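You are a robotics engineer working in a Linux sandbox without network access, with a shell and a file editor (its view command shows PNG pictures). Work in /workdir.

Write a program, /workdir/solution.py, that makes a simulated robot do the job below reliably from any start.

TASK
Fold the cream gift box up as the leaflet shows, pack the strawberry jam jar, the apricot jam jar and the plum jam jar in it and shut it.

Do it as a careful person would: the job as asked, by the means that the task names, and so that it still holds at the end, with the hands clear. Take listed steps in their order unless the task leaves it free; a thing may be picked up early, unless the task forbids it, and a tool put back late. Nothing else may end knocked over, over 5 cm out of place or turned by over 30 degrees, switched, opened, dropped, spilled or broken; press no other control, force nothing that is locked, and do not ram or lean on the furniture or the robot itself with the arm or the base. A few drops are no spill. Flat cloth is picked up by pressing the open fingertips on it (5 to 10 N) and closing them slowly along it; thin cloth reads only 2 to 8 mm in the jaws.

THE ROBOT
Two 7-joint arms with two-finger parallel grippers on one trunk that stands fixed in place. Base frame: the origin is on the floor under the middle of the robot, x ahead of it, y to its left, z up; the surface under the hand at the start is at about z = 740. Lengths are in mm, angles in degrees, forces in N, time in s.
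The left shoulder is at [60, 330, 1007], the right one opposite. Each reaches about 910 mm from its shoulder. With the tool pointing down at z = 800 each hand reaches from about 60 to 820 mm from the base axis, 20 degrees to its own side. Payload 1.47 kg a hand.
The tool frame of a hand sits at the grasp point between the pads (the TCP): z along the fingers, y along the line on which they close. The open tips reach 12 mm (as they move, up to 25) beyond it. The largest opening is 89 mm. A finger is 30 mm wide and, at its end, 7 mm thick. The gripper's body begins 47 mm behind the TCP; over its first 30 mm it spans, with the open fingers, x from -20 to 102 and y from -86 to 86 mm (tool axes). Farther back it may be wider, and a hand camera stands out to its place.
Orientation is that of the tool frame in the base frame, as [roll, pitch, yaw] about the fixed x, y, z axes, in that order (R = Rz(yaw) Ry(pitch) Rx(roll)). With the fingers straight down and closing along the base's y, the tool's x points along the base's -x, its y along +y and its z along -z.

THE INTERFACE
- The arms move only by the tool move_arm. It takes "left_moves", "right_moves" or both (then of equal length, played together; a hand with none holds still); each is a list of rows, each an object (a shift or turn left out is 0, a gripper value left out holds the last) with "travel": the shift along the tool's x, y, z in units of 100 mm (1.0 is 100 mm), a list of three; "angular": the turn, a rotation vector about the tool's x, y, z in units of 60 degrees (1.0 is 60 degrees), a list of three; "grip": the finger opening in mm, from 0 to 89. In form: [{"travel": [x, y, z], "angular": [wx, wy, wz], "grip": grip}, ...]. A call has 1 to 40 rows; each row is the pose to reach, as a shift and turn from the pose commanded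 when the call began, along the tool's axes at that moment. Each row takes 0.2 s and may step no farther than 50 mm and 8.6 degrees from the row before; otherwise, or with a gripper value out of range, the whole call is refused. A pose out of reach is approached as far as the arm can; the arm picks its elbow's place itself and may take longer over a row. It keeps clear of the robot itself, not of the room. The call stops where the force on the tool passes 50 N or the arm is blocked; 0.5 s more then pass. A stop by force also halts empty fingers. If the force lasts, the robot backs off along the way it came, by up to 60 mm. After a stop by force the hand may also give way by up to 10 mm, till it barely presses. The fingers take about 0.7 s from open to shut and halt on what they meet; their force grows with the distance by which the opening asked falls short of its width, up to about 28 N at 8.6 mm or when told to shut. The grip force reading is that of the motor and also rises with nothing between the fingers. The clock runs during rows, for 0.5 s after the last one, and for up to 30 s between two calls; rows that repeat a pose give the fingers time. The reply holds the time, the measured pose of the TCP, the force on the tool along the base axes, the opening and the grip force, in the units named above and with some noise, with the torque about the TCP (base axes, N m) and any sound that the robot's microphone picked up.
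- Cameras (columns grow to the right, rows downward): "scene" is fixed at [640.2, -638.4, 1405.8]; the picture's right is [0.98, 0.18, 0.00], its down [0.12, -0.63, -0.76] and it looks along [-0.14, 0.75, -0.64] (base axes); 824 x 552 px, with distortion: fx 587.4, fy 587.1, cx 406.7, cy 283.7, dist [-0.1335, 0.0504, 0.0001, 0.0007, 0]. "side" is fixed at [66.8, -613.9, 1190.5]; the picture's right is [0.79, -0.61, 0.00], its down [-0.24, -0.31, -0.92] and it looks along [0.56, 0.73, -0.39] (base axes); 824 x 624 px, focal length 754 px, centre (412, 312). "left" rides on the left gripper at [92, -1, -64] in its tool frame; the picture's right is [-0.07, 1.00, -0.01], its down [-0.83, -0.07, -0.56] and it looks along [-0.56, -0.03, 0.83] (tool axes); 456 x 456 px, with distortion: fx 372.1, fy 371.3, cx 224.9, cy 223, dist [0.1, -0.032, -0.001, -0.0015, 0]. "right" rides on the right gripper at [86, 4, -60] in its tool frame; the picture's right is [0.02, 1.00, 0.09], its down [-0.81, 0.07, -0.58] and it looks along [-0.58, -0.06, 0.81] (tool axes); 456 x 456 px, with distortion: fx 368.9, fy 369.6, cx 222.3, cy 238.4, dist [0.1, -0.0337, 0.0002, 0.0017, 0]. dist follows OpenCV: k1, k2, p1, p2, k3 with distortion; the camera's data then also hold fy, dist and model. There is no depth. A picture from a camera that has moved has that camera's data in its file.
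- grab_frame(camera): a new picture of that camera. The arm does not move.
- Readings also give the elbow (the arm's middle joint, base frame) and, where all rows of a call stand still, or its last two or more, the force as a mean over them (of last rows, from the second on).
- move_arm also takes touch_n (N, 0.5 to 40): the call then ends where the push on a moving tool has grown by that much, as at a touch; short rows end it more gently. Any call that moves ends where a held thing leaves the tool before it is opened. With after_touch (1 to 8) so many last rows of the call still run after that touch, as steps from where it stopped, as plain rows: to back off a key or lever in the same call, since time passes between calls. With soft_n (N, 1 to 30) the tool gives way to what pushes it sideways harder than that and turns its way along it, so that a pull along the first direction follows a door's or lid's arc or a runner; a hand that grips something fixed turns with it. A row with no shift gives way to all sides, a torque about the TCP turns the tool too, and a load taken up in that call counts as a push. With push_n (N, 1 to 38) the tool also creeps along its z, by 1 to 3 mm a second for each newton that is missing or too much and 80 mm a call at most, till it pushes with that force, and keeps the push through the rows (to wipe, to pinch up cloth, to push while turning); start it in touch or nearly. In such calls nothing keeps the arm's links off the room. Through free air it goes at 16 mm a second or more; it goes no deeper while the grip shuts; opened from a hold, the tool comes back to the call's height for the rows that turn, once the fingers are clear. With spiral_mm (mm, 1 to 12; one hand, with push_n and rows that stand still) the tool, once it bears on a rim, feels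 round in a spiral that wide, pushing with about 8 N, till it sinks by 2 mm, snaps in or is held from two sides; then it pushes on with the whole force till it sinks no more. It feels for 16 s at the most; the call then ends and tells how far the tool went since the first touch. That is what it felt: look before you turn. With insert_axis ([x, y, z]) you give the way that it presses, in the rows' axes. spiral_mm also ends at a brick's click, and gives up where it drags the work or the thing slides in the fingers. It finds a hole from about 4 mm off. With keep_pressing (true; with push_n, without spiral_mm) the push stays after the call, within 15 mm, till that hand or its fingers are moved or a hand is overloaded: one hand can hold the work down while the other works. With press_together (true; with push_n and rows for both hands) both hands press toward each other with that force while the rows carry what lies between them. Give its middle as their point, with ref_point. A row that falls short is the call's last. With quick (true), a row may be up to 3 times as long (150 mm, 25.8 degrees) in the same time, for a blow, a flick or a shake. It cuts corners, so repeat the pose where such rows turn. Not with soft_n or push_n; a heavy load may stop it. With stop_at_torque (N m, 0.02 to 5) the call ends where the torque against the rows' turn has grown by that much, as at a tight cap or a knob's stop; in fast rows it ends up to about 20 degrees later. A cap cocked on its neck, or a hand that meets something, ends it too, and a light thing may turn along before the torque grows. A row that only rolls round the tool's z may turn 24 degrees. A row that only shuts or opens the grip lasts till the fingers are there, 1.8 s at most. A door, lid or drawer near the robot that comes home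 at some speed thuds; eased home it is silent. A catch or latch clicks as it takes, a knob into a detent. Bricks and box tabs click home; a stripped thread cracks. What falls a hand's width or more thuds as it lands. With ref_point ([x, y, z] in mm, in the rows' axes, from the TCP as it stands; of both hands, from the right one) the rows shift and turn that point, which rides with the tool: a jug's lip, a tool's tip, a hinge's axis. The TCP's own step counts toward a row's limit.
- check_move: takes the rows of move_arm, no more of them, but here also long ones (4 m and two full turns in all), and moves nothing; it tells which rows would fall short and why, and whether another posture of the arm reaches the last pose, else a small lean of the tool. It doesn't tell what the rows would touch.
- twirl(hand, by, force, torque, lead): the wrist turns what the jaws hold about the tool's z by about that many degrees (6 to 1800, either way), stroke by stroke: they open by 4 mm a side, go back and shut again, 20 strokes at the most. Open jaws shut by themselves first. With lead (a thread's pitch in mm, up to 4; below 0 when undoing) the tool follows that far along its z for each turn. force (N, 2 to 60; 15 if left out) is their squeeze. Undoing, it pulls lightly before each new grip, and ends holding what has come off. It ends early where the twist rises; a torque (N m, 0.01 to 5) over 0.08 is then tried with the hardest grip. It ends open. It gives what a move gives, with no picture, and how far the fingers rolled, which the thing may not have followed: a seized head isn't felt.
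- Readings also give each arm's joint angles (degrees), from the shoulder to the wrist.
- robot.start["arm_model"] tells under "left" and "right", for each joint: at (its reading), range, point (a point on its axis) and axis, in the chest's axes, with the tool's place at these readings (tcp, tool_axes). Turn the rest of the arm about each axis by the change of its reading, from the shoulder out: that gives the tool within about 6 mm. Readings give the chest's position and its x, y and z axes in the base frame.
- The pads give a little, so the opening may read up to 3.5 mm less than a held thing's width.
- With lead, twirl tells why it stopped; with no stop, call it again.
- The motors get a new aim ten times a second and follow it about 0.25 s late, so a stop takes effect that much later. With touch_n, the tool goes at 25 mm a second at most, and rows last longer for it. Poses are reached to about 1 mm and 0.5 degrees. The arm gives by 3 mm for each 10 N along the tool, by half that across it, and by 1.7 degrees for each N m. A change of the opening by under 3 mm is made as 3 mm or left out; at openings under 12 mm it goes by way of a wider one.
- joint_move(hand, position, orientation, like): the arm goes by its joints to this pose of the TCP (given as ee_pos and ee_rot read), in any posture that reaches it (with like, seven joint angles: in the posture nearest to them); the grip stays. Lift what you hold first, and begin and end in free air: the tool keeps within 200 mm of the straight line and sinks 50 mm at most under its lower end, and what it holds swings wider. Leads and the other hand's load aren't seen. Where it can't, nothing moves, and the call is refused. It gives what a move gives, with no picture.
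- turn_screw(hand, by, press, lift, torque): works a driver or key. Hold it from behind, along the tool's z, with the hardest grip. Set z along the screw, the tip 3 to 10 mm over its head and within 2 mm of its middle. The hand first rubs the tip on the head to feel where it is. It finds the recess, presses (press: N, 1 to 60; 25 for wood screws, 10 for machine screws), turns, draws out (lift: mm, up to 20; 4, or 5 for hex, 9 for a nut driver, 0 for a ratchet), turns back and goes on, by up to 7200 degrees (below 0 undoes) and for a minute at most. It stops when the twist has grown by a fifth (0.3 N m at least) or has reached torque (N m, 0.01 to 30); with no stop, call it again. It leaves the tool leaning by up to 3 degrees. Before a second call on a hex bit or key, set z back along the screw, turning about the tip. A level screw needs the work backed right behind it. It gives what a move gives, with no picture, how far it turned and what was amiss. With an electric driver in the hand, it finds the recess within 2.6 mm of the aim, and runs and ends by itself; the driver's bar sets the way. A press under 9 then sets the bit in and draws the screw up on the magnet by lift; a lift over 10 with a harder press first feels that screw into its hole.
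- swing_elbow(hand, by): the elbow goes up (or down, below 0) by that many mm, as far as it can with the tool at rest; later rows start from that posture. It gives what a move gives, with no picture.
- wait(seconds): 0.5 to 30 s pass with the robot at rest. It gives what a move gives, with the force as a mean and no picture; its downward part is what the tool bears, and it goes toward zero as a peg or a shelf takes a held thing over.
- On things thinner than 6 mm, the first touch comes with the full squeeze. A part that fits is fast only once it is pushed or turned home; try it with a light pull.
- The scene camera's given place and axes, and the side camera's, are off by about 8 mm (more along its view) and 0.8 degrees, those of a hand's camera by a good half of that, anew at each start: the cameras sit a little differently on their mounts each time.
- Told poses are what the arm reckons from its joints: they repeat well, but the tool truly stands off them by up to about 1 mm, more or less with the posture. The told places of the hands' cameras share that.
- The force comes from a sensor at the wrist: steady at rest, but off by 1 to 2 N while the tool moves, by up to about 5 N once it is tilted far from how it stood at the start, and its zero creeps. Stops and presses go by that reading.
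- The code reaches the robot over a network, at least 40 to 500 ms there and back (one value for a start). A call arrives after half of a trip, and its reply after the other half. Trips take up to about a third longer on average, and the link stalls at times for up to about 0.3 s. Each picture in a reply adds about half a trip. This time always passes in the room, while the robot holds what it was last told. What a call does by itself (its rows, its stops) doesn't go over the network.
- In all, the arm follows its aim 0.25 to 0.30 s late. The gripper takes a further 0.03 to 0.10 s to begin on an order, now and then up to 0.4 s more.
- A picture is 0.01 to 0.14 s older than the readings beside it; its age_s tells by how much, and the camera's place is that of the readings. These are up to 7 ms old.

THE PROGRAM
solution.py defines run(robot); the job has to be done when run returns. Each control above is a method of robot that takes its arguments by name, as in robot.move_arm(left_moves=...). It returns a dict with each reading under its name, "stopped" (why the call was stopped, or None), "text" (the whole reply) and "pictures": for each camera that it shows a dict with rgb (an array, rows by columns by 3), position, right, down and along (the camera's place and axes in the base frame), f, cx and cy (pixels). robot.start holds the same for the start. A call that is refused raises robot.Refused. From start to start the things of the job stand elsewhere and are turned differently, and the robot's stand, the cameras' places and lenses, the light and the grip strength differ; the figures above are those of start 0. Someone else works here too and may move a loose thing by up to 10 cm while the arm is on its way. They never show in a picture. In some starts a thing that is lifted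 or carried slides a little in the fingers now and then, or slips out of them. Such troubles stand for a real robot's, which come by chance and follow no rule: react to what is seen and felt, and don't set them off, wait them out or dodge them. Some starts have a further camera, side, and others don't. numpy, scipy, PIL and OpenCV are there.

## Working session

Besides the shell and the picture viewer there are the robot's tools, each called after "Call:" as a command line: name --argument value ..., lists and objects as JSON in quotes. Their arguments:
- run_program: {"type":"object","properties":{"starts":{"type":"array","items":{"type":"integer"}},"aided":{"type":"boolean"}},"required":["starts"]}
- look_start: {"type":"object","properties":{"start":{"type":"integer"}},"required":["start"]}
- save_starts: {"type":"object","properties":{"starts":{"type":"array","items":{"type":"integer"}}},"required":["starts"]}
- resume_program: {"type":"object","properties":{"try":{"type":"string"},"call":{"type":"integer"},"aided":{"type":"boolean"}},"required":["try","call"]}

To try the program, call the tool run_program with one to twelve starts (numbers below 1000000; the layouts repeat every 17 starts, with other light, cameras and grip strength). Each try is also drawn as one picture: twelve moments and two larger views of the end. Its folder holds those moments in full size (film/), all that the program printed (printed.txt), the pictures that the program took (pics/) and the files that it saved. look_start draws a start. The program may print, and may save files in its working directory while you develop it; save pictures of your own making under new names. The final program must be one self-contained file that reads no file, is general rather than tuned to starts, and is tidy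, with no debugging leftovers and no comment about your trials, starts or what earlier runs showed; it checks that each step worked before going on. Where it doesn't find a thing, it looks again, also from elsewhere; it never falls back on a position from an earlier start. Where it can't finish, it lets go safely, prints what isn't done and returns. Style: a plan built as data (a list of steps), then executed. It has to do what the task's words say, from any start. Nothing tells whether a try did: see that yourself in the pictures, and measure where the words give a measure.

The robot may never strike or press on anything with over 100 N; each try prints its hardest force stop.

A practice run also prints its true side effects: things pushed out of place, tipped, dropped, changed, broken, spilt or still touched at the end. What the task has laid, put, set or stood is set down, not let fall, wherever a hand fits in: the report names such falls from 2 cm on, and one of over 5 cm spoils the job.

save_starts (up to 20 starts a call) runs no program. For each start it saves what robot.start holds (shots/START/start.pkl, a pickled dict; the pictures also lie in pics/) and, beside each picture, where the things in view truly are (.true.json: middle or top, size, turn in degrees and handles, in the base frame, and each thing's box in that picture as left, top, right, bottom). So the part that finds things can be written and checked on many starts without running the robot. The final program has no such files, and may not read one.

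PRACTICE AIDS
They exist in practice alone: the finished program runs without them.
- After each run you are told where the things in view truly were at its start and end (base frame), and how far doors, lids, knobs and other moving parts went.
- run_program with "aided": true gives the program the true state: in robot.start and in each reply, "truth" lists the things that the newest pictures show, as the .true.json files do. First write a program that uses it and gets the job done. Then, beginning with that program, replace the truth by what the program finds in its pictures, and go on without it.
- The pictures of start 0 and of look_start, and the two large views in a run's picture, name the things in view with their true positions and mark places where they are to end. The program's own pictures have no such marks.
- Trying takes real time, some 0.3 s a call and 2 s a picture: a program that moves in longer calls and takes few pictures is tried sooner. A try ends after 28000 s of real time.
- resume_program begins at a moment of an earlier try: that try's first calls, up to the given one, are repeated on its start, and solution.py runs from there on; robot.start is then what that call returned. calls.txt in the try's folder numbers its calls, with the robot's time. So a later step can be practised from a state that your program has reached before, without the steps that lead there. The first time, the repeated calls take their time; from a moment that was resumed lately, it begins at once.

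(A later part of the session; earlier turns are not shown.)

```bash
cd /workdir; cat > dev/lib0.py <<'EOF'
import pickle, time
import numpy as np, cv2
from scipy.spatial.transform import Rotation as Rot
np.set_printoptions(precision=1, suppress=True, linewidth=200)
A = lambda *v: np.array(v, float)
def unit(v):
    v = np.asarray(v, float); return v / np.linalg.norm(v)
def rot(axis, deg): return Rot.from_rotvec(unit(axis) * np.radians(deg)).as_matrix()
def frame(z, x):
    z = unit(z); x = np.asarray(x, float); x = unit(x - z * (x @ z))
    return np.column_stack([x, np.cross(z, x), z])
def ang(Ra, Rb): return np.degrees(Rot.from_matrix(Ra.T @ Rb).magnitude())
H = ('left', 'right')
class Bot:
    def __init__(s, robot):
        s.r = robot; s.last = robot.start; s.cmd = {}; s.grip = {}; s.T = {}; s.n = 0
        for h in H: s.sync(h); s.grip[h] = s.last[h + '_grip_width']
        s.note(robot.start)
    def note(s, rep):
        for t in (rep.get('truth') or []) if not isinstance(rep.get('truth'), dict) else rep['truth']['things']:
            s.T[t['name'].replace('cream gift box ', '')] = t
    def pose(s, h):
        return np.array(s.last[h + '_ee_pos'], float), Rot.from_euler('xyz', s.last[h + '_ee_rot'], degrees=True).as_matrix()
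    def sync(s, h): s.cmd[h] = s.pose(h)
    def force(s, h): return np.array(s.last[h + '_force'])
    def go(s, left=None, right=None, step=40, turn=8, hold=0, **kw):
        """each a list of (p,R,grip); equal lengths"""
        paths = {h: w for h, w in (('left', left), ('right', right)) if w}
        cur = {h: (*s.cmd[h], s.grip[h]) for h in paths}; rows = {h: [] for h in paths}
        for i in range(max(map(len, paths.values()))):
            tg = {}
            for h, w in paths.items():
                p, R, g = w[min(i, len(w) - 1)]
                tg[h] = (cur[h][0] if p is None else np.asarray(p, float), cur[h][1] if R is None else R, cur[h][2] if g is None else g)
            n = max(max(1, int(np.ceil(np.linalg.norm(tg[h][0] - cur[h][0]) / step)), int(np.ceil(ang(tg[h][1], cur[h][1]) / turn))) for h in paths)
            for h in paths:
                rv = Rot.from_matrix(cur[h][1].T @ tg[h][1]).as_rotvec()
                for k in range(1, n + 1):
                    t = k / n
                    rows[h].append((cur[h][0] * (1 - t) + tg[h][0] * t, cur[h][1] @ Rot.from_rotvec(rv * t).as_matrix(), cur[h][2] * (1 - t) + tg[h][2] * t))
            cur = tg
        for h in rows: rows[h] += [rows[h][-1]] * hold
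        N = len(next(iter(rows.values())))
        for a in range(0, N, 40):
            args = {}
            for h in rows:
                p0, R0 = s.cmd[h]
                args[h + '_moves'] = [dict(travel=(R0.T @ (p - p0) / 100).tolist(), angular=(Rot.from_matrix(R0.T @ R).as_rotvec(degrees=True) / 60).tolist(), grip=float(np.clip(g, 0, 89))) for p, R, g in rows[h][a:a + 40]]
            s.last = s.r.move_arm(**args, **kw); s.n += 1; s.note(s.last)
            for h in rows:
                p, R, g = rows[h][min(a + 39, N - 1)]; s.cmd[h] = (p, R); s.grip[h] = g
            if s.last['stopped'] or 'push_n' in kw or 'soft_n' in kw:
                if s.last['stopped']: print('  STOP', s.last['stopped'])
                for h in rows: s.sync(h)
                if s.last['stopped']: return False
        return True
    def show(s, tag=''):
        print(f"[{s.n}] t={s.last['time']} {tag}", *[f"| {h[0]} p{s.pose(h)[0]} e{s.pose(h)[0]-s.cmd[h][0]} {ang(s.pose(h)[1], s.cmd[h][1]):.1f} F{s.force(h)} g{s.last[h+'_grip_width']}" for h in H])
    def jm(s, h, p, R, like=None):
        kw = {} if like is None else dict(like=list(map(float, like)))
        s.last = s.r.joint_move(hand=h, position=list(map(float, p)), orientation=Rot.from_matrix(R).as_euler('xyz', degrees=True).tolist(), **kw); s.n += 1
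        s.sync(h)
    def pic(s, cam):
        rep = s.r.grab_frame(camera=cam); s.n += 1; s.note(rep)
        return rep['pictures'][cam]
    def angles(s):
        print('   ', {k: t['now'] for k, t in s.T.items() if 'now' in t and abs(t['now']) > .5}, [s.T['cream gift box'][k] for k in ('centre', 'yaw', 'tilt')])
EOF
cat > dev/e1.py <<'EOF'
def run(robot):
    b = Bot(robot)
    print(type(robot.start.get('truth')), list(b.T))
    t=time.time()
    b.go(right=[(A(443,-200,1000), None, 0)], hold=3)
    print(time.time()-t, b.last['text'], list(b.last), list(b.last['pictures']), str(b.last.get('truth'))[:300])
    t=time.time()
    rep = robot.grab_frame(camera='side'); print(time.time()-t, list(rep), rep['text'])
    b.pic('scene')
    for g in (89,45,0):
        b.go(right=[(A(330,-330,950), frame([0,0,-1],[-.68,-.73,0]), g)], hold=3); b.show(); print(b.last['right_joint angles'])
        b.pic('side')
    b.go(right=[(A(330,-330,950), frame([0,0,-1],[.73,-.68,0]), 0)], hold=3); b.show(); print(b.last['right_joint angles'])
    b.pic('side')
    # look straight down at the blank
    R = frame([-.58,0,-.81],[1,0,0])
    for c in ((530,-75,1200),(450,-190,980),(620,-150,980),(420,-70,980)):
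        b.go(right=[(A(*c)-R@A(86,4,-60), R, 89)], hold=1); b.show(); print(b.last['right_joint angles'])
        b.pic('right')
    print(robot.check_move(right_moves=[dict(travel=[5,0,0])]))
    b.go(right=[(A(400,-250,1000), frame([0,0,-1],[1,0,0]), 89)])
    R = frame([.3,0,-.95],[-1,0,0])
    b.go(left=[(A(600,20,1030), R, 89)], hold=1); b.show(); print(b.last['left_joint angles'])
    b.pic('left')
EOF
cat dev/lib0.py dev/e1.py > solution.py
```

```text
(no output)
```

Call:
run_program --starts '[0]' --aided true

```text
start 0: the program ran to its end; ended at 25 s after 23 calls; force stops 0; side effects: none; picture: runs/003_start0/film.png
truly, at the start (base frame, mm): cream gift box middle [449.0, -71.0, 742.0], turned -92.0 degrees; strawberry jam jar middle [682.0, 112.0, 760.0], turned -90.0 degrees; cream gift box inside top [453.0, -71.0, 743.0], turned -92.0 degrees; apricot jam jar middle [536.0, 233.0, 760.0], turned -123.0 degrees; plum jam jar middle [613.0, 230.0, 760.0], turned 74.0 degrees; cream gift box right outer wall middle [444.0, -194.0, 742.0], turned to -0.0 degrees (shut 90.0, open 0.0); cream gift box right wall top middle [443.0, -226.0, 742.0], turned to 0.0 degrees (shut 90.0, open 0.0); cream gift box right front ear middle [360.0, -183.0, 742.0], turned to -0.0 degrees (shut 90.0, open 0.0); cream gift box right back ear middle [528.0, -189.0, 742.0], turned to 0.0 degrees (shut 90.0, open 0.0); cream gift box front wall middle [364.0, -68.0, 742.0], turned to 0.0 degrees (shut 90.0, open 0.0); cream gift box back wall middle [534.0, -75.0, 742.0], turned to -0.0 degrees (shut 90.0, open 0.0); cream gift box right inner wall middle [441.0, -258.0, 742.0], turned to 0.0 degrees (shut 90.0, open 0.0); cream gift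 box right lid wing middle [615.0, -181.0, 742.0], turned to 0.0 degrees (shut 90.0, open 0.0); cream gift box lid middle [618.0, -78.0, 742.0], turned to -0.0 degrees (shut 90.0, open 0.0); cream gift box left outer wall middle [454.0, 51.0, 742.0], turned to -0.0 degrees (shut 90.0, open 0.0); cream gift box left front ear middle [369.0, 47.0, 742.0], turned to -0.0 degrees (shut 90.0, open 0.0)
truly, at the end (base frame, mm): cream gift box middle [449.0, -71.0, 742.0], turned -92.0 degrees; strawberry jam jar middle [682.0, 112.0, 760.0], turned -90.0 degrees; cream gift box inside top [453.0, -71.0, 743.0], turned -92.0 degrees; apricot jam jar middle [536.0, 233.0, 760.0], turned -123.0 degrees; plum jam jar middle [613.0, 230.0, 760.0], turned 74.0 degrees; cream gift box left lid wing middle [623.0, 25.0, 742.0], turned to 0.0 degrees (shut 90.0, open 0.0); cream gift box left back ear middle [537.0, 40.0, 742.0], turned to 0.0 degrees (shut 90.0, open 0.0); cream gift box lid middle [618.0, -78.0, 742.0], turned to -0.0 degrees (shut 90.0, open 0.0); cream gift box back wall middle [534.0, -75.0, 742.0], turned to -0.0 degrees (shut 90.0, open 0.0); cream gift box tuck flap middle [698.0, -81.0, 742.0], turned to -0.0 degrees (shut 90.0, open 0.0); cream gift box left outer wall middle [454.0, 51.0, 742.0], turned to -0.0 degrees (shut 90.0, open 0.0); cream gift box left wall top middle [455.0, 84.0, 742.0], turned to 0.0 degrees (shut 90.0, open 0.0); cream gift box left inner wall middle [456.0, 115.0, 742.0], turned to 0.0 degrees (shut 90.0, open 0.0); cream gift box right lid wing middle [615.0, -181.0, 742.0], turned to 0.0 degrees (shut 90.0, open 0.0); cream gift box right back ear middle [528.0, -189.0, 742.0], turned to 0.0 degrees (shut 90.0, open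 0.0); mixer handle middle [375.0, -390.0, 756.0], turned 42.0 degrees
truly, parts that move: cream gift box right outer wall turns from 90 (shut) to 0 (open) degrees: -0 at the start, -0 to -0 on the way, -0 at the end; cream gift box right wall top turns from 90 (shut) to 0 (open) degrees: 0 at the start, 0 to 0 on the way, 0 at the end; cream gift box right front ear turns from 90 (shut) to 0 (open) degrees: -0 at the start, -0 to -0 on the way, -0 at the end; cream gift box right back ear turns from 90 (shut) to 0 (open) degrees: 0 at the start, 0 to 0 on the way, 0 at the end; cream gift box front wall turns from 90 (shut) to 0 (open) degrees: 0 at the start, 0 to 0 on the way, 0 at the end; cream gift box back wall turns from 90 (shut) to 0 (open) degrees: -0 at the start, -0 to -0 on the way, -0 at the end; cream gift box right inner wall turns from 90 (shut) to 0 (open) degrees: 0 at the start, 0 to 0 on the way, 0 at the end; cream gift box right lid wing turns from 90 (shut) to 0 (open) degrees: 0 at the start, 0 to 0 on the way, 0 at the end
40.0, 780.0]}, {'name': 'plum jam jar', 'centre': [613.0, 230.0, 760.0], 'size': [46.0, 46.0, 40.0], 'yaw': 74.0, 'tilt': 0, 'foot_top_z': [740.0, 780.0]}, {'name': 'mixer handle', 'centre': [375.0, -390.0, 756.0], 'size': [38.0, 100.0, 31.0], 'yaw': 42.0, 'tilt': 0, 'foot_top_z': [740.0, 771.0]}, {'name': 'thrust ring', 'centre': [452.0, -457.0, 745.0], 'size': [34.0, 34.0, 9.0], 'yaw': -103.0, 'tilt': 0, 'foot_top_z': [740.0, 749.0]}, {'name': 'new cartridge', 'centre': [516.0, -448.0, 779.0], 'size': [34.0, 37.0, 77.0], 'yaw': -57.0, 'tilt': 0, 'foot_top_z': [740.0, 817.0]}, {'name': 'cream gift box right inner wall', 'centre': [441.0, -258.0, 742.0], 'handles': [[441.0, -278.0, 742.0]], 'moves': 'turns', 'axis': [-1.0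, 0.04, 0.0], 'pivot': [443.0, -229.0, 742.0], 'now': 0.0, 'shut_open': [90.0, 0.0]}, {'name': 'cream gift box right wall top', 'centre': [443.0, -226.0, 742.0], 'moves': 'turns', 'axis': [-1.0, 0.04, 0.0], 'pivot': [443.0, -222.0, 742.0], 'now': 0.0, 'shut_open': [90.0, 0.0]}, {'name': 'cream gift box right front ear', 'centre': [360.0, -183.0, 742.0], 'handles': [[363.0, -202.0, 742.0]], 'moves': 'turns', 'axis': [-1.0, 0.04, 0.0], 'pivot': [359.0, -158.0, 742.0], 'now': -0.0, 'shut_open': [90.0, 0.0]}, {'name': 'cream gift box left inner wall', 'centre': [456.0, 115.0, 742.0], 'handles': [[457.0, 136.0, 742.0]], 'moves': 'turns', 'axis': [1.0, -0.04, 0.0], 'pivot': [455.0, 87.0, 742.0], 'now': 0.0, 'shut_open': [90.0, 0.0]}, {'name': 'cream gift box right outer wall', 'centre': [444.0, -194.0, 742.0], 'moves': 'turns', 'axis': [-1.0, 0.04, 0.0], 'pivot': [445.0, -164.0, 742.0], 'now': -0.0, 'shut_open': [90.0, 0.0]}, {'name': 'cream gift box left wall top', 'centre': [455.0, 84.0, 742.0], 'moves': 'turns', 'axis': [1.0, -0.04, 0.0], 'pivot': [455.0, 80.0, 742.0], 'now': 0.0, 'shut_open': [90.0, 0.0]}, {'name': 'cream gift box left outer wall', 'centre': [454.0, 51.0, 742.0], 'moves': 'turns', 'axis': [1.0, -0.04, 0.0], 'pivot': [452.0, 22.0, 742.0], 'now': -0.0, 'shut_open': [90.0, 0.0]}, {'name': 'cream gift box left front ear', 'centre': [369.0, 47.0, 742.0], 'handles': [[374.0, 66.0, 742.0]], 'moves': 'turns', 'axis': [1.0, -0.04, 0.0], 'pivot': [366.0, 22.0, 742.0], 'now': -0.0, 'shut_open': [90.0, 0.0]}], 'pictures': {}}
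[20] t=24.8  | l p[ 600.    19.5 1029.7] e[ 0.  -0.5 -0.3] 0.3 F[ 1.2 -0.2  0.2] g88.9 | r p[ 169.3 -399.3 1066. ] e[-230.7 -149.3   66. ] 111.0 F[-0.3  0.2  0.2] g88.9
[32.3, 17.0, 0.8, 89.8, -11.5, 58.9, -142.1]
```

```bash
cd /workdir; ls -R runs; cut -c1-900 runs/003_start0/printed.txt; cat runs/003_start0/calls.txt | cut -c1-200
```

```text
runs:
003_start0

runs/003_start0:
calls.txt
film
film.png
pics
printed.txt
solution.py

runs/003_start0/film:
00_0s.png
01_3s.png
02_3s.png
03_8s.png
04_8s.png
05_14s.png
06_14s.png
07_19s.png
08_19s.png
09_25s.png
10_25s.png
11_25s.png

runs/003_start0/pics:
000_left.json
000_left.png
000_right.json
000_right.png
000_scene.json
000_scene.png
000_side.json
000_side.png
002_side.json
002_side.png
003_scene.json
003_scene.png
005_side.json
005_side.png
008_side.json
008_side.png
010_side.json
010_side.png
012_side.json
012_side.png
015_right.json
015_right.png
017_right.json
017_right.png
019_right.json
019_right.png
021_right.json
021_right.png
027_left.json
027_left.png
<class 'list'> ['cream gift box', 'strawberry jam jar', 'inside', 'apricot jam jar', 'plum jam jar', 'right outer wall', 'right wall top', 'right front ear', 'right back ear', 'front wall', 'back wall', 'right inner wall', 'right lid wing', 'lid', 'left outer wall', 'left front ear']
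1.1117000579833984 time: 1.7
left_ee_pos: [425.7, 288.1, 1038.9]
left_ee_rot: [-180.0, 0.0, -179.9]
left_force: [0.2, 0.0, 0.1]
left_mean force: [0.21, -0.03, 0.07]
left_ft_torque: [0.0, 0.02, 0.0]
left_grip_width: 88.9
left_grasp_force: 0.1
left_joint angles: [21.2, -22.2, -12.3, 126.4, -4.8, 75.3, -168.9]
left_elbow: [5.0, 362.9, 1298.0]
right_ee_pos: [442.9, -200.2, 1000.0]
right_ee_rot: [180.0, 0.1, -180.0]
right_force: [-0.1, 0.0, 0.1]
right_mean force: [-0.01, -0.13, 0.01]
right_ft_torque: [0.01, -0.02, 0.0]
right_grip_width: 0.0
right_grasp_force: 22.8
right_joint angles: [51.5, -16.0, -29.7, 125.7, -8.4, 68.4, -154.0]
right_elbow: [58.1, -375.1, 1301.2]
right joints allow a turn about the tool's z of: [340.0, -20.0]
chest position: [0.1, -0.1, 1007.0]
chest axes: [[1.0, 0.0, 0.0], [0.0, 1.0, 0.0], [0.0, 0.0, 1.0]] ['stopped', 'text', 'time', 'left_ee_pos', 'left_ee_rot', 'left_force', 'left_mean force', 'left_ft_torque', 'left_grip_width', 'left_grasp_force', 'left_joint angles', 'left_elbow', 'right_ee_pos', 'right_ee_rot', 'right_force', 'right_mean force', 'right_ft_torque', 'right_grip_width', 'right_grasp_force', 'right_joint angles', 'right_elbow', "right joints allow a turn about the tool's z of", 'chest position', 'chest axes', 'truth', 'pictures'] [] [{'name': 'cream gift box', 'centre': [449.0, -71.0, 742.0], 'size': [186.0, 113.0, 3.0], 'yaw': -92.0, 'tilt': 0, 'foot_top_z': [740.0, 743.0]}, {'name': 'strawberry jam jar', 'centre': [682.0, 112.0, 760.0], 'size': [46.0, 46.0, 40.0], 'yaw': -90.0, 'tilt': 0, 'foot_top_z': [740.0, 780.0]}, {'name
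0.8664505481719971 ['stopped', 'text', 'taken', 'truth', 'pictures'] taken
[3] t=5.5  | l p[ 425.8  288.  1039. ] e[0.1 0.  0.1] 0.1 F[ 0.1 -0.2  0.1] g88.9 | r p[ 329.9 -329.9  949.9] e[-0.1  0.1 -0.1] 0.2 F[ 0.1 -0.1  0.2] g88.9
[75.8, -78.7, -51.2, 148.8, -50.6, 98.7, -175.4]
[5] t=8.1  | l p[ 425.8  288.  1038.9] e[0.1 0.  0. ] 0.0 F[ 0.2 -0.1  0. ] g88.9 | r p[ 329.9 -329.9  950. ] e[-0.1  0.1  0. ] 0.2 F[0.2 0.1 0.2] g44.5
[75.8, -78.7, -51.2, 148.8, -50.5, 98.7, -175.4]
[7] t=10.6  | l p[ 425.8  288.  1038.9] e[0.1 0.  0. ] 0.1 F[ 0.2 -0.1  0.1] g88.9 | r p[ 329.9 -329.9  950. ] e[-0.1  0.1  0. ] 0.2 F[0.  0.1 0.2] g0.0
[75.8, -78.7, -51.2, 148.8, -50.5, 98.7, -175.4]
[9] t=12.7  | l p[ 425.7  288.4 1038.9] e[0.  0.4 0. ] 0.1 F[-0.1 -0.3  0.1] g88.9 | r p[ 329.7 -329.8  950.5] e[-0.3  0.2  0.5] 65.9 F[-0.2  0.2  0.2] g0.0
[111.7, -116.0, -40.4, 143.8, -63.2, 139.0, -175.3]
[11] t=14.2  | l p[ 425.7  287.9 1039. ] e[ 0.  -0.1  0.1] 0.0 F[ 0.  -0.4  0. ] g88.9 | r p[ 338.2 -327.1  960.5] e[ -86.9 -256.1 -240.8] 111.2 F[ 0.  -0.2  0.4] g9.9
[115.7, -115.5, -38.6, 140.5, -63.1, 140.8, -175.3]
[13] t=15.8  | l p[ 425.8  287.8 1038.9] e[ 0.1 -0.2  0. ] 0.1 F[ 0.1 -0.3  0. ] g88.9 | r p[ 335.4 -326.4  957.7] e[  -9.7 -140.4  -23.6] 111.2 F[-0.3  0.4  0. ] g88.9
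[115.2, -116.0, -38.8, 141.4, -63.0, 140.7, -175.0]
[15] t=17.6  | l p[ 425.8  287.8 1039. ] e[ 0.1 -0.2  0.1] 0.1 F[ 0.  -0.2 -0.1] g88.9 | r p[ 333.8 -407.5 1012. ] e[-181.3 -261.5   30.7] 111.2 F[ 0.2 -0.1  0. ] g88.9
[122.7, -115.4, -21.1, 129.1, -57.3, 156.6, -175.6]
[17] t=19.2  | l p[ 425.8  287.8 1039. ] e[ 0.1 -0.2  0.1] 0.0 F[ 0.  -0.2  0.1] g88.9 | r p[ 339.8 -400.1 1006.9] e[  24.7 -334.1   25.6] 111.4 F[-0.3 -0.1  0.3] g88.9
[123.6, -115.6, -22.6, 129.4, -58.8, 156.4, -175.3]
{'stopped': None, 'text': "right hand would fall short: row 1 (row 1: the arm would meet the robot's body; short by 495.0 mm and 0.0 degrees; another posture of the arm reaches the last pose)", 'right hand would fall short': "row 1 (row 1: the arm would meet the robot's body; short by 495.0 mm and 0.0 degrees; another posture of the arm reaches the last pose)", 'truth': [{'name': 'cream gift box', 'centre': [449.0, -71.0, 742.0], 'size': [186.0, 113.0, 3.0], 'yaw': -92.0, 'tilt': 0, 'foot_top_z': [740.0, 743.0]}, {'name': 'strawberry jam jar', 'centre': [682.0, 112.0, 760.0], 'size': [46.0, 46.0, 40.0], 'yaw': -90.0, 'tilt': 0, 'foot_top_z': [740.0, 780.0]}, {'name': 'cream gift box inside', 'top': [453.0, -71.0, 743.0], 'size': [142.0, 86.0], 'yaw': -92.0}, {'name': 'apricot jam jar', 'centre': [536.0, 233.0, 760.0], 'size': [46.0, 46.0, 40.0], 'yaw': -123.0, 'tilt': 0, 'foot_top_z': [7
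[20] t=24.8  | l p[ 600.    19.5 1029.7] e[ 0.  -0.5 -0.3] 0.3 F[ 1.2 -0.2  0.2] g88.9 | r p[ 169.3 -399.3 1066. ] e[-230.7 -149.3   66. ] 111.0 F[-0.3  0.2  0.2] g88.9
[32.3, 17.0, 0.8, 89.8, -11.5, 58.9, -142.1]
1 1.7 s move_arm
2 2.1 s grab_frame
3 2.7 s grab_frame
4 5.5 s move_arm
5 5.8 s grab_frame
6 8.1 s move_arm
7 8.3 s grab_frame
8 10.6 s move_arm
9 10.9 s grab_frame
10 12.7 s move_arm
11 13.0 s grab_frame
12 14.2 s move_arm
13 14.6 s grab_frame
14 15.8 s move_arm
15 16.0 s grab_frame
16 17.6 s move_arm
17 17.9 s grab_frame
18 19.2 s move_arm
19 19.4 s grab_frame
20 19.9 s check_move
21 21.9 s move_arm
22 24.8 s move_arm
23 25.1 s grab_frame
```

View /workdir/runs/003_start0/film.png

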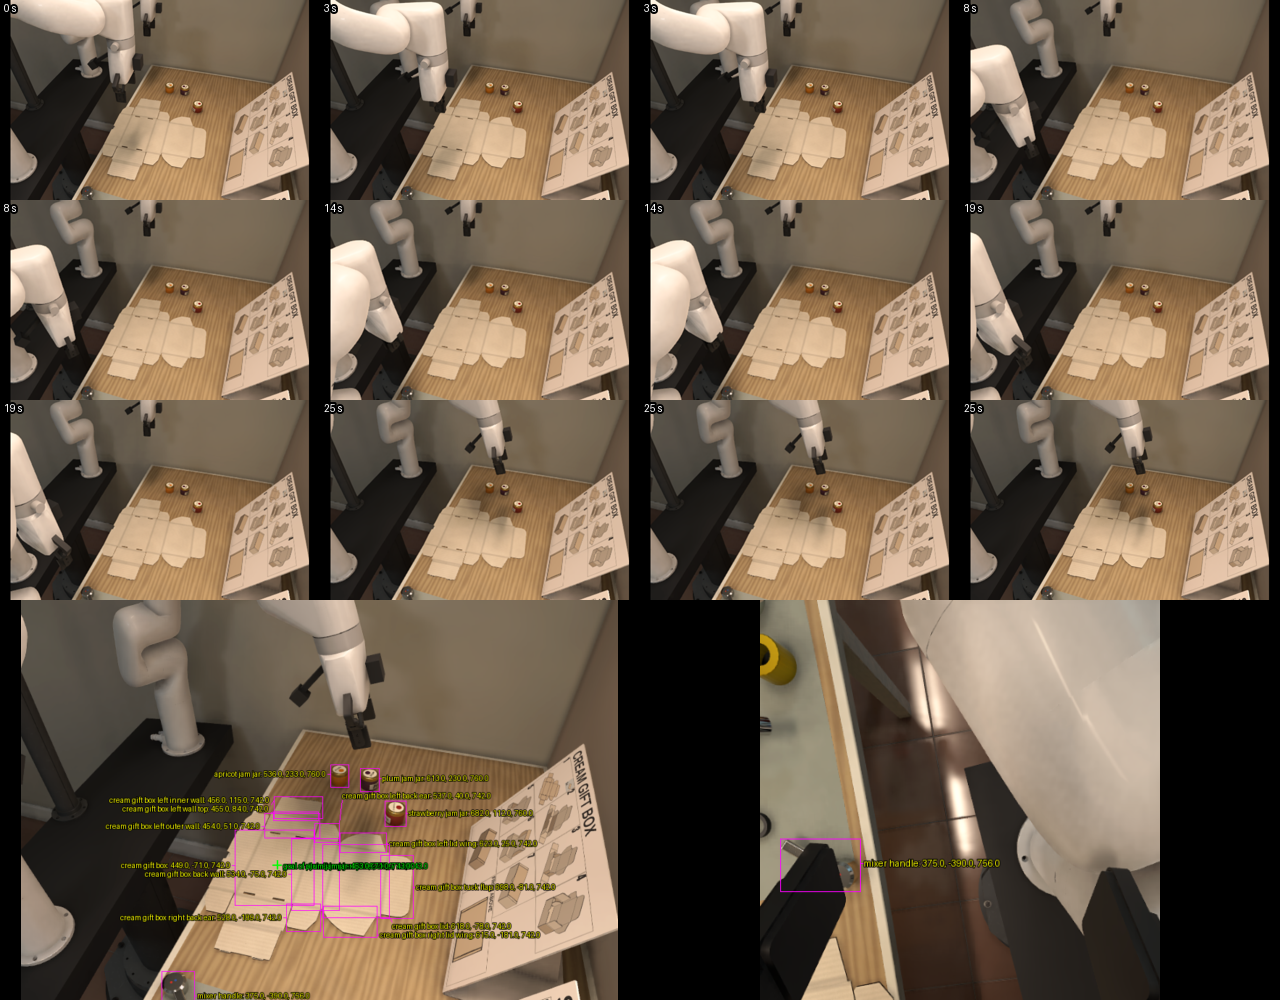

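```bash
cd /workdir; cat > dev/e1.py <<'EOF'
def down(az): return frame([0,0,-1],[np.cos(np.radians(az)),np.sin(np.radians(az)),0])
def run(robot):
    b = Bot(robot)
    P=A(350,-240,1090)
    b.go(right=[(P, down(143), 0)], hold=3); b.show(); print(b.last['right_joint angles'])
    b.pic('side')
    for g in (0,30,60,89):
        b.go(right=[(P, down(53), g)], hold=3); b.show(); print(b.last['right_joint angles'])
        b.pic('side')
    R = frame([.58,0,-.81],[1,0,0])
    for c in ((530,-75,1200),(450,-190,980),(620,-150,1000),(420,-70,980)):
        b.go(right=[(A(*c)-R@A(86,4,-60), R, 89)], hold=1); b.show(); print(b.last['right_joint angles'])
        b.pic('right')
    b.go(right=[(A(400,-250,1000), frame([0,0,-1],[1,0,0]), 89)])
    R = frame([.3,0,-.95],[-1,0,0])
    b.go(left=[(A(600,-50,1030), R, 89)], hold=1); b.show(); print(b.last['left_joint angles'])
    b.pic('left')
    b.go(left=[(A(700,-20,1500), R, 89)], hold=1); b.show(); print(b.last['text'],b.last['stopped'])
EOF
cat dev/lib0.py dev/e1.py > solution.py
```

```text
(no output)
```

Call:
run_program --starts '[0]' --aided true

```text
start 0: the program ran to its end; ended at 34 s after 22 calls; force stops 0; side effects: none; picture: runs/004_start0/film.png
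truly, at the start (base frame, mm): cream gift box middle [449.0, -71.0, 742.0], turned -92.0 degrees; strawberry jam jar middle [682.0, 112.0, 760.0], turned -90.0 degrees; cream gift box inside top [453.0, -71.0, 743.0], turned -92.0 degrees; apricot jam jar middle [536.0, 233.0, 760.0], turned -123.0 degrees; plum jam jar middle [613.0, 230.0, 760.0], turned 74.0 degrees; cream gift box right outer wall middle [444.0, -194.0, 742.0], turned to -0.0 degrees (shut 90.0, open 0.0); cream gift box right wall top middle [443.0, -226.0, 742.0], turned to 0.0 degrees (shut 90.0, open 0.0); cream gift box right front ear middle [360.0, -183.0, 742.0], turned to -0.0 degrees (shut 90.0, open 0.0); cream gift box right back ear middle [528.0, -189.0, 742.0], turned to 0.0 degrees (shut 90.0, open 0.0); cream gift box front wall middle [364.0, -68.0, 742.0], turned to 0.0 degrees (shut 90.0, open 0.0); cream gift box back wall middle [534.0, -75.0, 742.0], turned to -0.0 degrees (shut 90.0, open 0.0); cream gift box right inner wall middle [441.0, -258.0, 742.0], turned to 0.0 degrees (shut 90.0, open 0.0); cream gift box right lid wing middle [615.0, -181.0, 742.0], turned to 0.0 degrees (shut 90.0, open 0.0); cream gift box lid middle [618.0, -78.0, 742.0], turned to -0.0 degrees (shut 90.0, open 0.0); cream gift box left outer wall middle [454.0, 51.0, 742.0], turned to -0.0 degrees (shut 90.0, open 0.0); cream gift box left front ear middle [369.0, 47.0, 742.0], turned to -0.0 degrees (shut 90.0, open 0.0)
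truly, at the end (base frame, mm): cream gift box middle [449.0, -71.0, 742.0], turned -92.0 degrees; strawberry jam jar middle [682.0, 112.0, 760.0], turned -90.0 degrees; cream gift box inside top [453.0, -71.0, 743.0], turned -92.0 degrees; apricot jam jar middle [536.0, 233.0, 760.0], turned -123.0 degrees; plum jam jar middle [613.0, 230.0, 760.0], turned 74.0 degrees; cream gift box right inner wall middle [441.0, -258.0, 742.0], turned to 0.0 degrees (shut 90.0, open 0.0); cream gift box right wall top middle [443.0, -226.0, 742.0], turned to 0.0 degrees (shut 90.0, open 0.0); cream gift box right outer wall middle [444.0, -194.0, 742.0], turned to -0.0 degrees (shut 90.0, open 0.0); cream gift box right front ear middle [360.0, -183.0, 742.0], turned to -0.0 degrees (shut 90.0, open 0.0); mixer handle middle [375.0, -390.0, 756.0], turned 42.0 degrees; cream gift box right back ear middle [528.0, -189.0, 742.0], turned to 0.0 degrees (shut 90.0, open 0.0); cream gift box front wall middle [364.0, -68.0, 742.0], turned to 0.0 degrees (shut 90.0, open 0.0); new cartridge middle [516.0, -448.0, 779.0], turned -57.0 degrees; cream gift box back wall middle [534.0, -75.0, 742.0], turned to -0.0 degrees (shut 90.0, open 0.0); cream gift box right lid wing middle [615.0, -181.0, 742.0], turned to 0.0 degrees (shut 90.0, open 0.0); cream gift box lid middle [618.0, -78.0, 742.0], turned to -0.0 degrees (shut 90.0, open 0.0)
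truly, parts that move: cream gift box right outer wall turns from 90 (shut) to 0 (open) degrees: -0 at the start, -0 to -0 on the way, -0 at the end; cream gift box right wall top turns from 90 (shut) to 0 (open) degrees: 0 at the start, 0 to 0 on the way, 0 at the end; cream gift box right front ear turns from 90 (shut) to 0 (open) degrees: -0 at the start, -0 to -0 on the way, -0 at the end; cream gift box right back ear turns from 90 (shut) to 0 (open) degrees: 0 at the start, 0 to 0 on the way, 0 at the end; cream gift box front wall turns from 90 (shut) to 0 (open) degrees: 0 at the start, 0 to 0 on the way, 0 at the end; cream gift box back wall turns from 90 (shut) to 0 (open) degrees: -0 at the start, -0 to -0 on the way, -0 at the end; cream gift box right inner wall turns from 90 (shut) to 0 (open) degrees: 0 at the start, 0 to 0 on the way, 0 at the end; cream gift box right lid wing turns from 90 (shut) to 0 (open) degrees: 0 at the start, 0 to 0 on the way, 0 at the end
0, -33.7, -2.7, 127.1, -1.4, 86.6, -34.3]
[7] t=11.9  | l p[ 425.8  288.1 1039. ] e[0.1 0.1 0.1] 0.1 F[ 0.3 -0.1  0.1] g88.9 | r p[ 350.1 -240.1 1089.9] e[ 0.1 -0.1 -0.1] 0.1 F[0.1 0.  0.1] g60.1
[21.0, -33.7, -2.7, 127.1, -1.4, 86.6, -34.3]
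[9] t=14.2  | l p[ 425.8  288.1 1039. ] e[0.1 0.1 0.1] 0.1 F[0.2 0.  0.1] g88.9 | r p[ 350.1 -240.1 1089.9] e[ 0.1 -0.1 -0.1] 0.1 F[0.  0.2 0.1] g88.9
[21.0, -33.7, -2.7, 127.1, -1.4, 86.6, -34.3]
[11] t=17.4  | l p[ 425.8  288.1 1039. ] e[0.1 0.1 0.1] 0.1 F[ 0.3 -0.1  0. ] g88.9 | r p[ 495.2  -70.8 1100.7] e[ 0.2  0.2 -0.4] 0.2 F[-0.5  0.   0.1] g88.9
[3.6, -18.6, 30.1, 124.0, -15.0, 43.1, 43.2]
[13] t=20.4  | l p[ 425.7  288.  1039. ] e[0.  0.  0.1] 0.0 F[ 0.  -0.2  0.1] g88.9 | r p[ 414.3 -186.4  881. ] e[-0.7 -0.4 -0.1] 0.2 F[-0.4 -0.1  0.1] g88.9
[-9.6, -26.6, 35.3, 169.0, -23.2, 0.7, 50.2]
[15] t=23.1  | l p[ 425.8  288.2 1039. ] e[0.1 0.2 0.1] 0.1 F[ 0.2 -0.2  0.2] g88.9 | r p[ 585.4 -146.1  901.3] e[ 0.4 -0.1  0.2] 0.2 F[-0.3  0.   0.2] g88.9
[-104.2, -12.7, 122.8, 134.6, -22.7, 5.3, 44.4]
[17] t=25.8  | l p[ 425.7  288.1 1038.9] e[0.  0.1 0. ] 0.1 F[0.  0.1 0.2] g88.9 | r p[384.7 -66.2 881.4] e[-0.3 -0.2  0.3] 0.3 F[-0.3 -0.2 -0.1] g88.9
[-12.8, -24.4, 59.4, 157.0, -25.6, 12.2, 72.8]
[20] t=31.6  | l p[ 600.   -50.1 1029.9] e[ 0.  -0.1 -0.1] 0.3 F[ 1.3 -0.1  0. ] g88.9 | r p[ 399.5 -250.2 1000. ] e[-0.5 -0.2  0. ] 0.2 F[-0.1 -0.2  0.2] g88.9
[36.1, 26.2, 3.4, 76.2, -13.8, 64.5, -136.8]
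[22] t=33.7  | l p[ 624.4  -42.  1147. ] e[ -75.6  -22.  -353. ] 0.2 F[ 1.4 -0.4 -0.1] g88.9 | r p[ 399.5 -250.3  999.9] e[-0.5 -0.3 -0.1] 0.2 F[-0.2 -0.2  0.2] g88.9
time: 33.7
left_ee_pos: [624.4, -42.0, 1147.0]
left_ee_rot: [-180.0, 17.5, -179.8]
left_force: [1.4, -0.4, -0.1]
left_ft_torque: [0.07, 0.22, 0.01]
left_grip_width: 88.9
left_grasp_force: 0.0
left_joint angles: [37.0, 45.6, 1.5, 24.6, -11.8, 95.7, -144.6]
left_elbow: [255.9, 181.0, 1174.8]
left hand out of reach, approached as far as the arm can: row 4 (row 4: the arm is stretched; short by 28.0 mm and 0.0 degrees)
right_ee_pos: [399.5, -250.3, 999.9]
right_ee_rot: [179.9, -0.1, 0.1]
right_force: [-0.2, -0.2, 0.2]
right_ft_torque: [0.03, -0.03, 0.0]
right_grip_width: 88.9
right_grasp_force: 0.0
right_joint angles: [12.8, -24.8, 0.4, 135.5, 0.0, 69.2, 13.0]
right_elbow: [-14.1, -346.1, 1295.0]
left joints allow a turn about the tool's z of: [30.0, -330.0]
chest position: [0.1, -0.1, 1007.0]
chest axes: [[1.0, 0.0, 0.0], [0.0, 1.0, 0.0001], [0.0, -0.0001, 1.0]] None
```

```bash
cd /workdir; ls runs/004_start0/pics; cat > dev/mont.py <<'EOF'
import sys, cv2, numpy as np
# mont.py out cols scale files...
out, cols, sc = sys.argv[1], int(sys.argv[2]), float(sys.argv[3])
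ims=[]
for f in sys.argv[4:]:
    crop=None
    if ':' in f: f,c=f.split(':'); crop=list(map(int,c.split(',')))
    im=cv2.imread(f)
    if crop: im=im[crop[1]:crop[3],crop[0]:crop[2]]
    im=cv2.resize(im,None,fx=sc,fy=sc,interpolation=cv2.INTER_CUBIC if sc>1 else cv2.INTER_AREA)
    cv2.putText(im,f.split('/')[-1][:-4],(3,14),0,.5,(0,255,255),1); ims.append(im)
h=max(i.shape[0] for i in ims); w=max(i.shape[1] for i in ims)
rows=-(-len(ims)//cols); M=np.zeros((rows*h,cols*w,3),np.uint8)
for k,i in enumerate(ims): M[k//cols*h:k//cols*h+i.shape[0],k%cols*w:k%cols*w+i.shape[1]]=i
cv2.imwrite('/workdir/dev/v/'+out+'.png',M)
EOF
python3 dev/mont.py a 3 1.3 $(ls runs/004_start0/pics/0[1-9]*_right.png runs/004_start0/pics/0[1-9]*_left.png); python3 dev/mont.py b 3 1.2 $(for f in $(ls runs/004_start0/pics/*_side.png | tail -5); do echo $f:170,0,670,300; done)
```

```text
000_left.json
000_left.png
000_right.json
000_right.png
000_scene.json
000_scene.png
000_side.json
000_side.png
002_side.json
002_side.png
005_side.json
005_side.png
007_side.json
007_side.png
010_side.json
010_side.png
012_side.json
012_side.png
015_right.json
015_right.png
017_right.json
017_right.png
020_right.json
020_right.png
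022_right.json
022_right.png
026_left.json
026_left.png
```

View /workdir/dev/v/a.png

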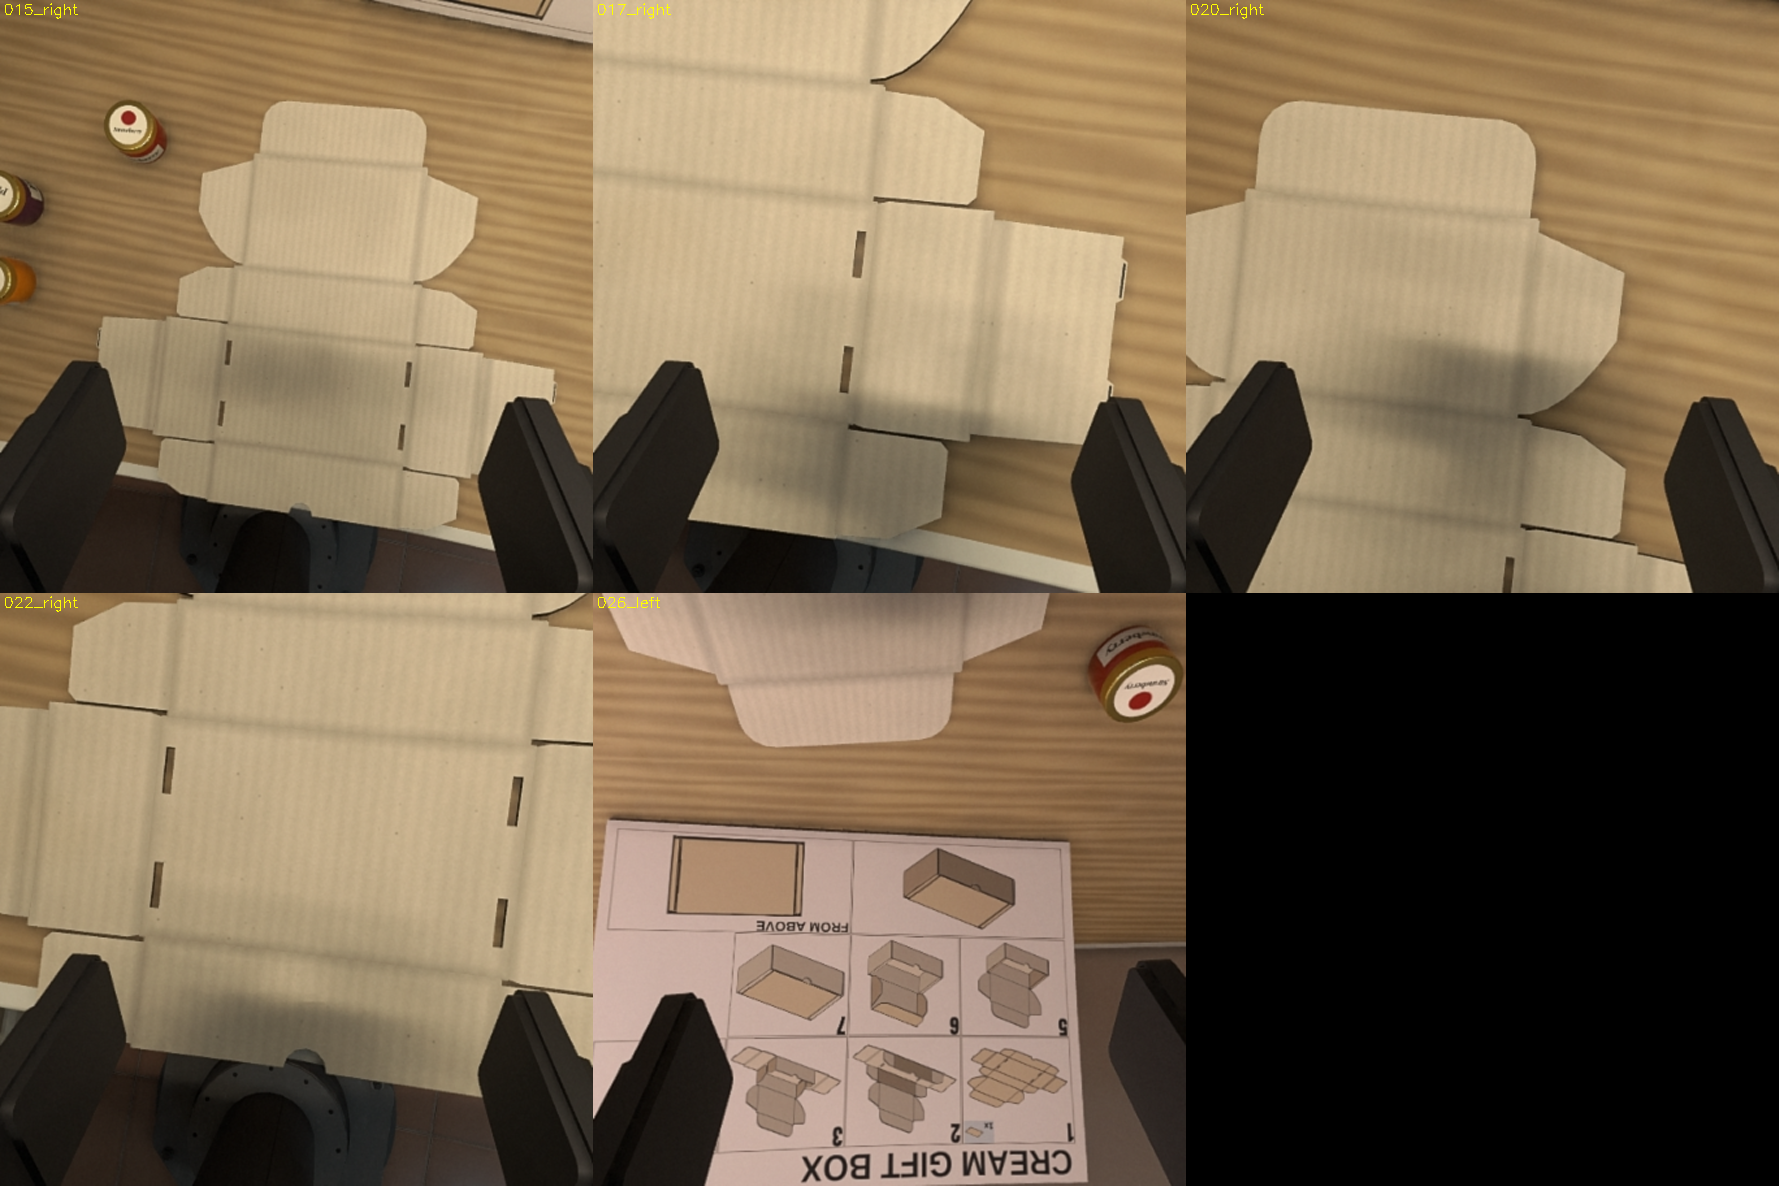

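View /workdir/dev/v/b.png

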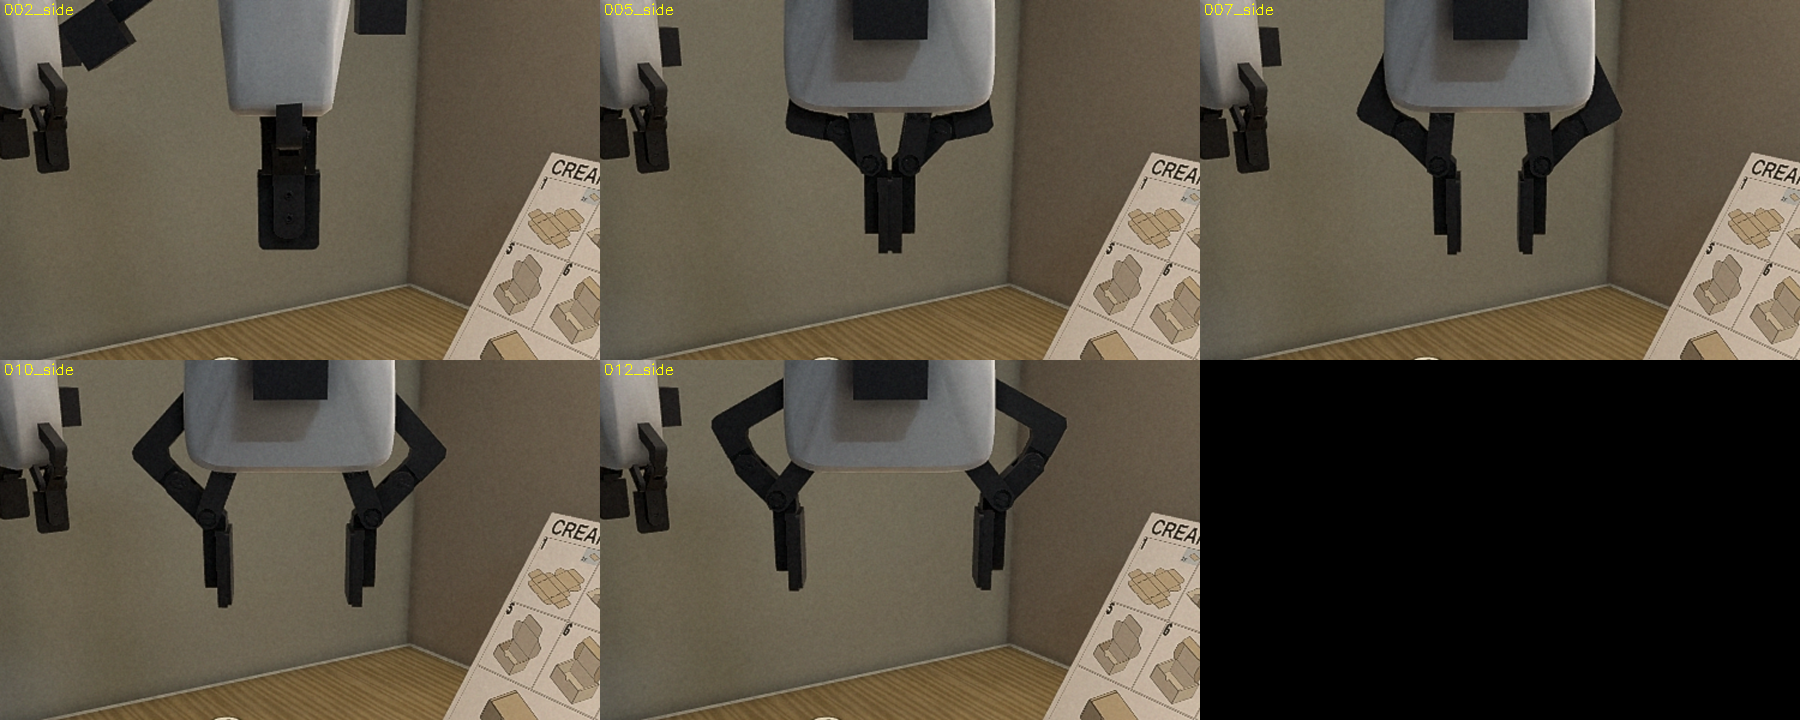

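```bash
cd /workdir; cat > dev/cam.py <<'EOF'
import json, cv2, numpy as np
def load(f):
    d=json.load(open(f[:-4]+'.json')); d={k:(np.array(v,float) if isinstance(v,list) else v) for k,v in d.items()}
    d['rgb']=cv2.imread(f)[:,:,::-1].copy(); return d
def project(c,P):
    d=np.asarray(P,float)-c['position']; z=d@c['along']; x=d@c['right']/z; y=d@c['down']/z
    k1,k2,p1,p2,k3=c.get('dist',np.zeros(5)); r=x*x+y*y; k=1+r*(k1+r*(k2+r*k3))
    return np.stack([c['f']*(x*k+2*p1*x*y+p2*(r+2*x*x))+c['cx'], c.get('fy',c['f'])*(y*k+p1*(r+2*y*y)+2*p2*x*y)+c['cy']],-1)
def rect(c,o,u,v,ur,vr,s,grid=10):
    U,V=np.meshgrid(np.arange(ur[0],ur[1],1/s),np.arange(vr[1],vr[0],-1/s))
    px=project(c,o+U[...,None]*u+V[...,None]*v).astype(np.float32)
    im=cv2.remap(c['rgb'][:,:,::-1].copy(),px[...,0],px[...,1],cv2.INTER_CUBIC)
    if grid:
        ov=im.copy()
        for a in range(int(np.ceil(ur[0]/grid))*grid,ur[1],grid):
            x=int((a-ur[0])*s); cv2.line(ov,(x,0),(x,9999),(255,0,0) if a%50 else (0,0,255),1)
        for a in range(int(np.ceil(vr[0]/grid))*grid,vr[1],grid):
            y=int((vr[1]-a)*s); cv2.line(ov,(0,y),(9999,y),(255,0,0) if a%50 else (0,0,255),1)
        im=cv2.addWeighted(im,.7,ov,.3,0)
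        for a in range(int(np.ceil(ur[0]/grid))*grid,ur[1],grid): cv2.putText(im,str(a),(int((a-ur[0])*s)-8,12),0,.4,(255,255,255),1)
        for a in range(int(np.ceil(vr[0]/grid))*grid,vr[1],grid): cv2.putText(im,str(a),(0,int((vr[1]-a)*s)+4),0,.4,(255,255,255),1)
    return im
EOF
cat > dev/t1.py <<'EOF'
from cam import *
A=lambda *v:np.array(v,float)
D='/workdir/runs/004_start0/pics/'
a=np.radians(-92.3); u=A(np.cos(a),np.sin(a),0); v=A(-u[1],u[0],0); o=A(448.7,-71,743)
i1=rect(load(D+'017_right.png'),o,u,v,(60,230),(-60,130),5)
i2=rect(load(D+'020_right.png'),o,u,v,(0,170),(100,290),5)
cv2.imwrite('v/a.png',np.hstack([i1,i2]))
P=A(350,-240,1090); a=np.radians(143); u=A(np.cos(a),np.sin(a),0)
def g(f):
    c=load(D+f); c['rgb']=(255*(c['rgb']/255)**.55).astype(np.uint8); return c
cv2.imwrite('v/b.png',np.vstack([np.hstack([rect(g(f),P,u,A(0,0,1),(-100,120),(-35,110),4) for f in fs]) for fs in (('002_side.png','005_side.png'),('007_side.png','012_side.png'))]))
EOF
cd dev; python3 t1.py
```

```text
(no output)
```

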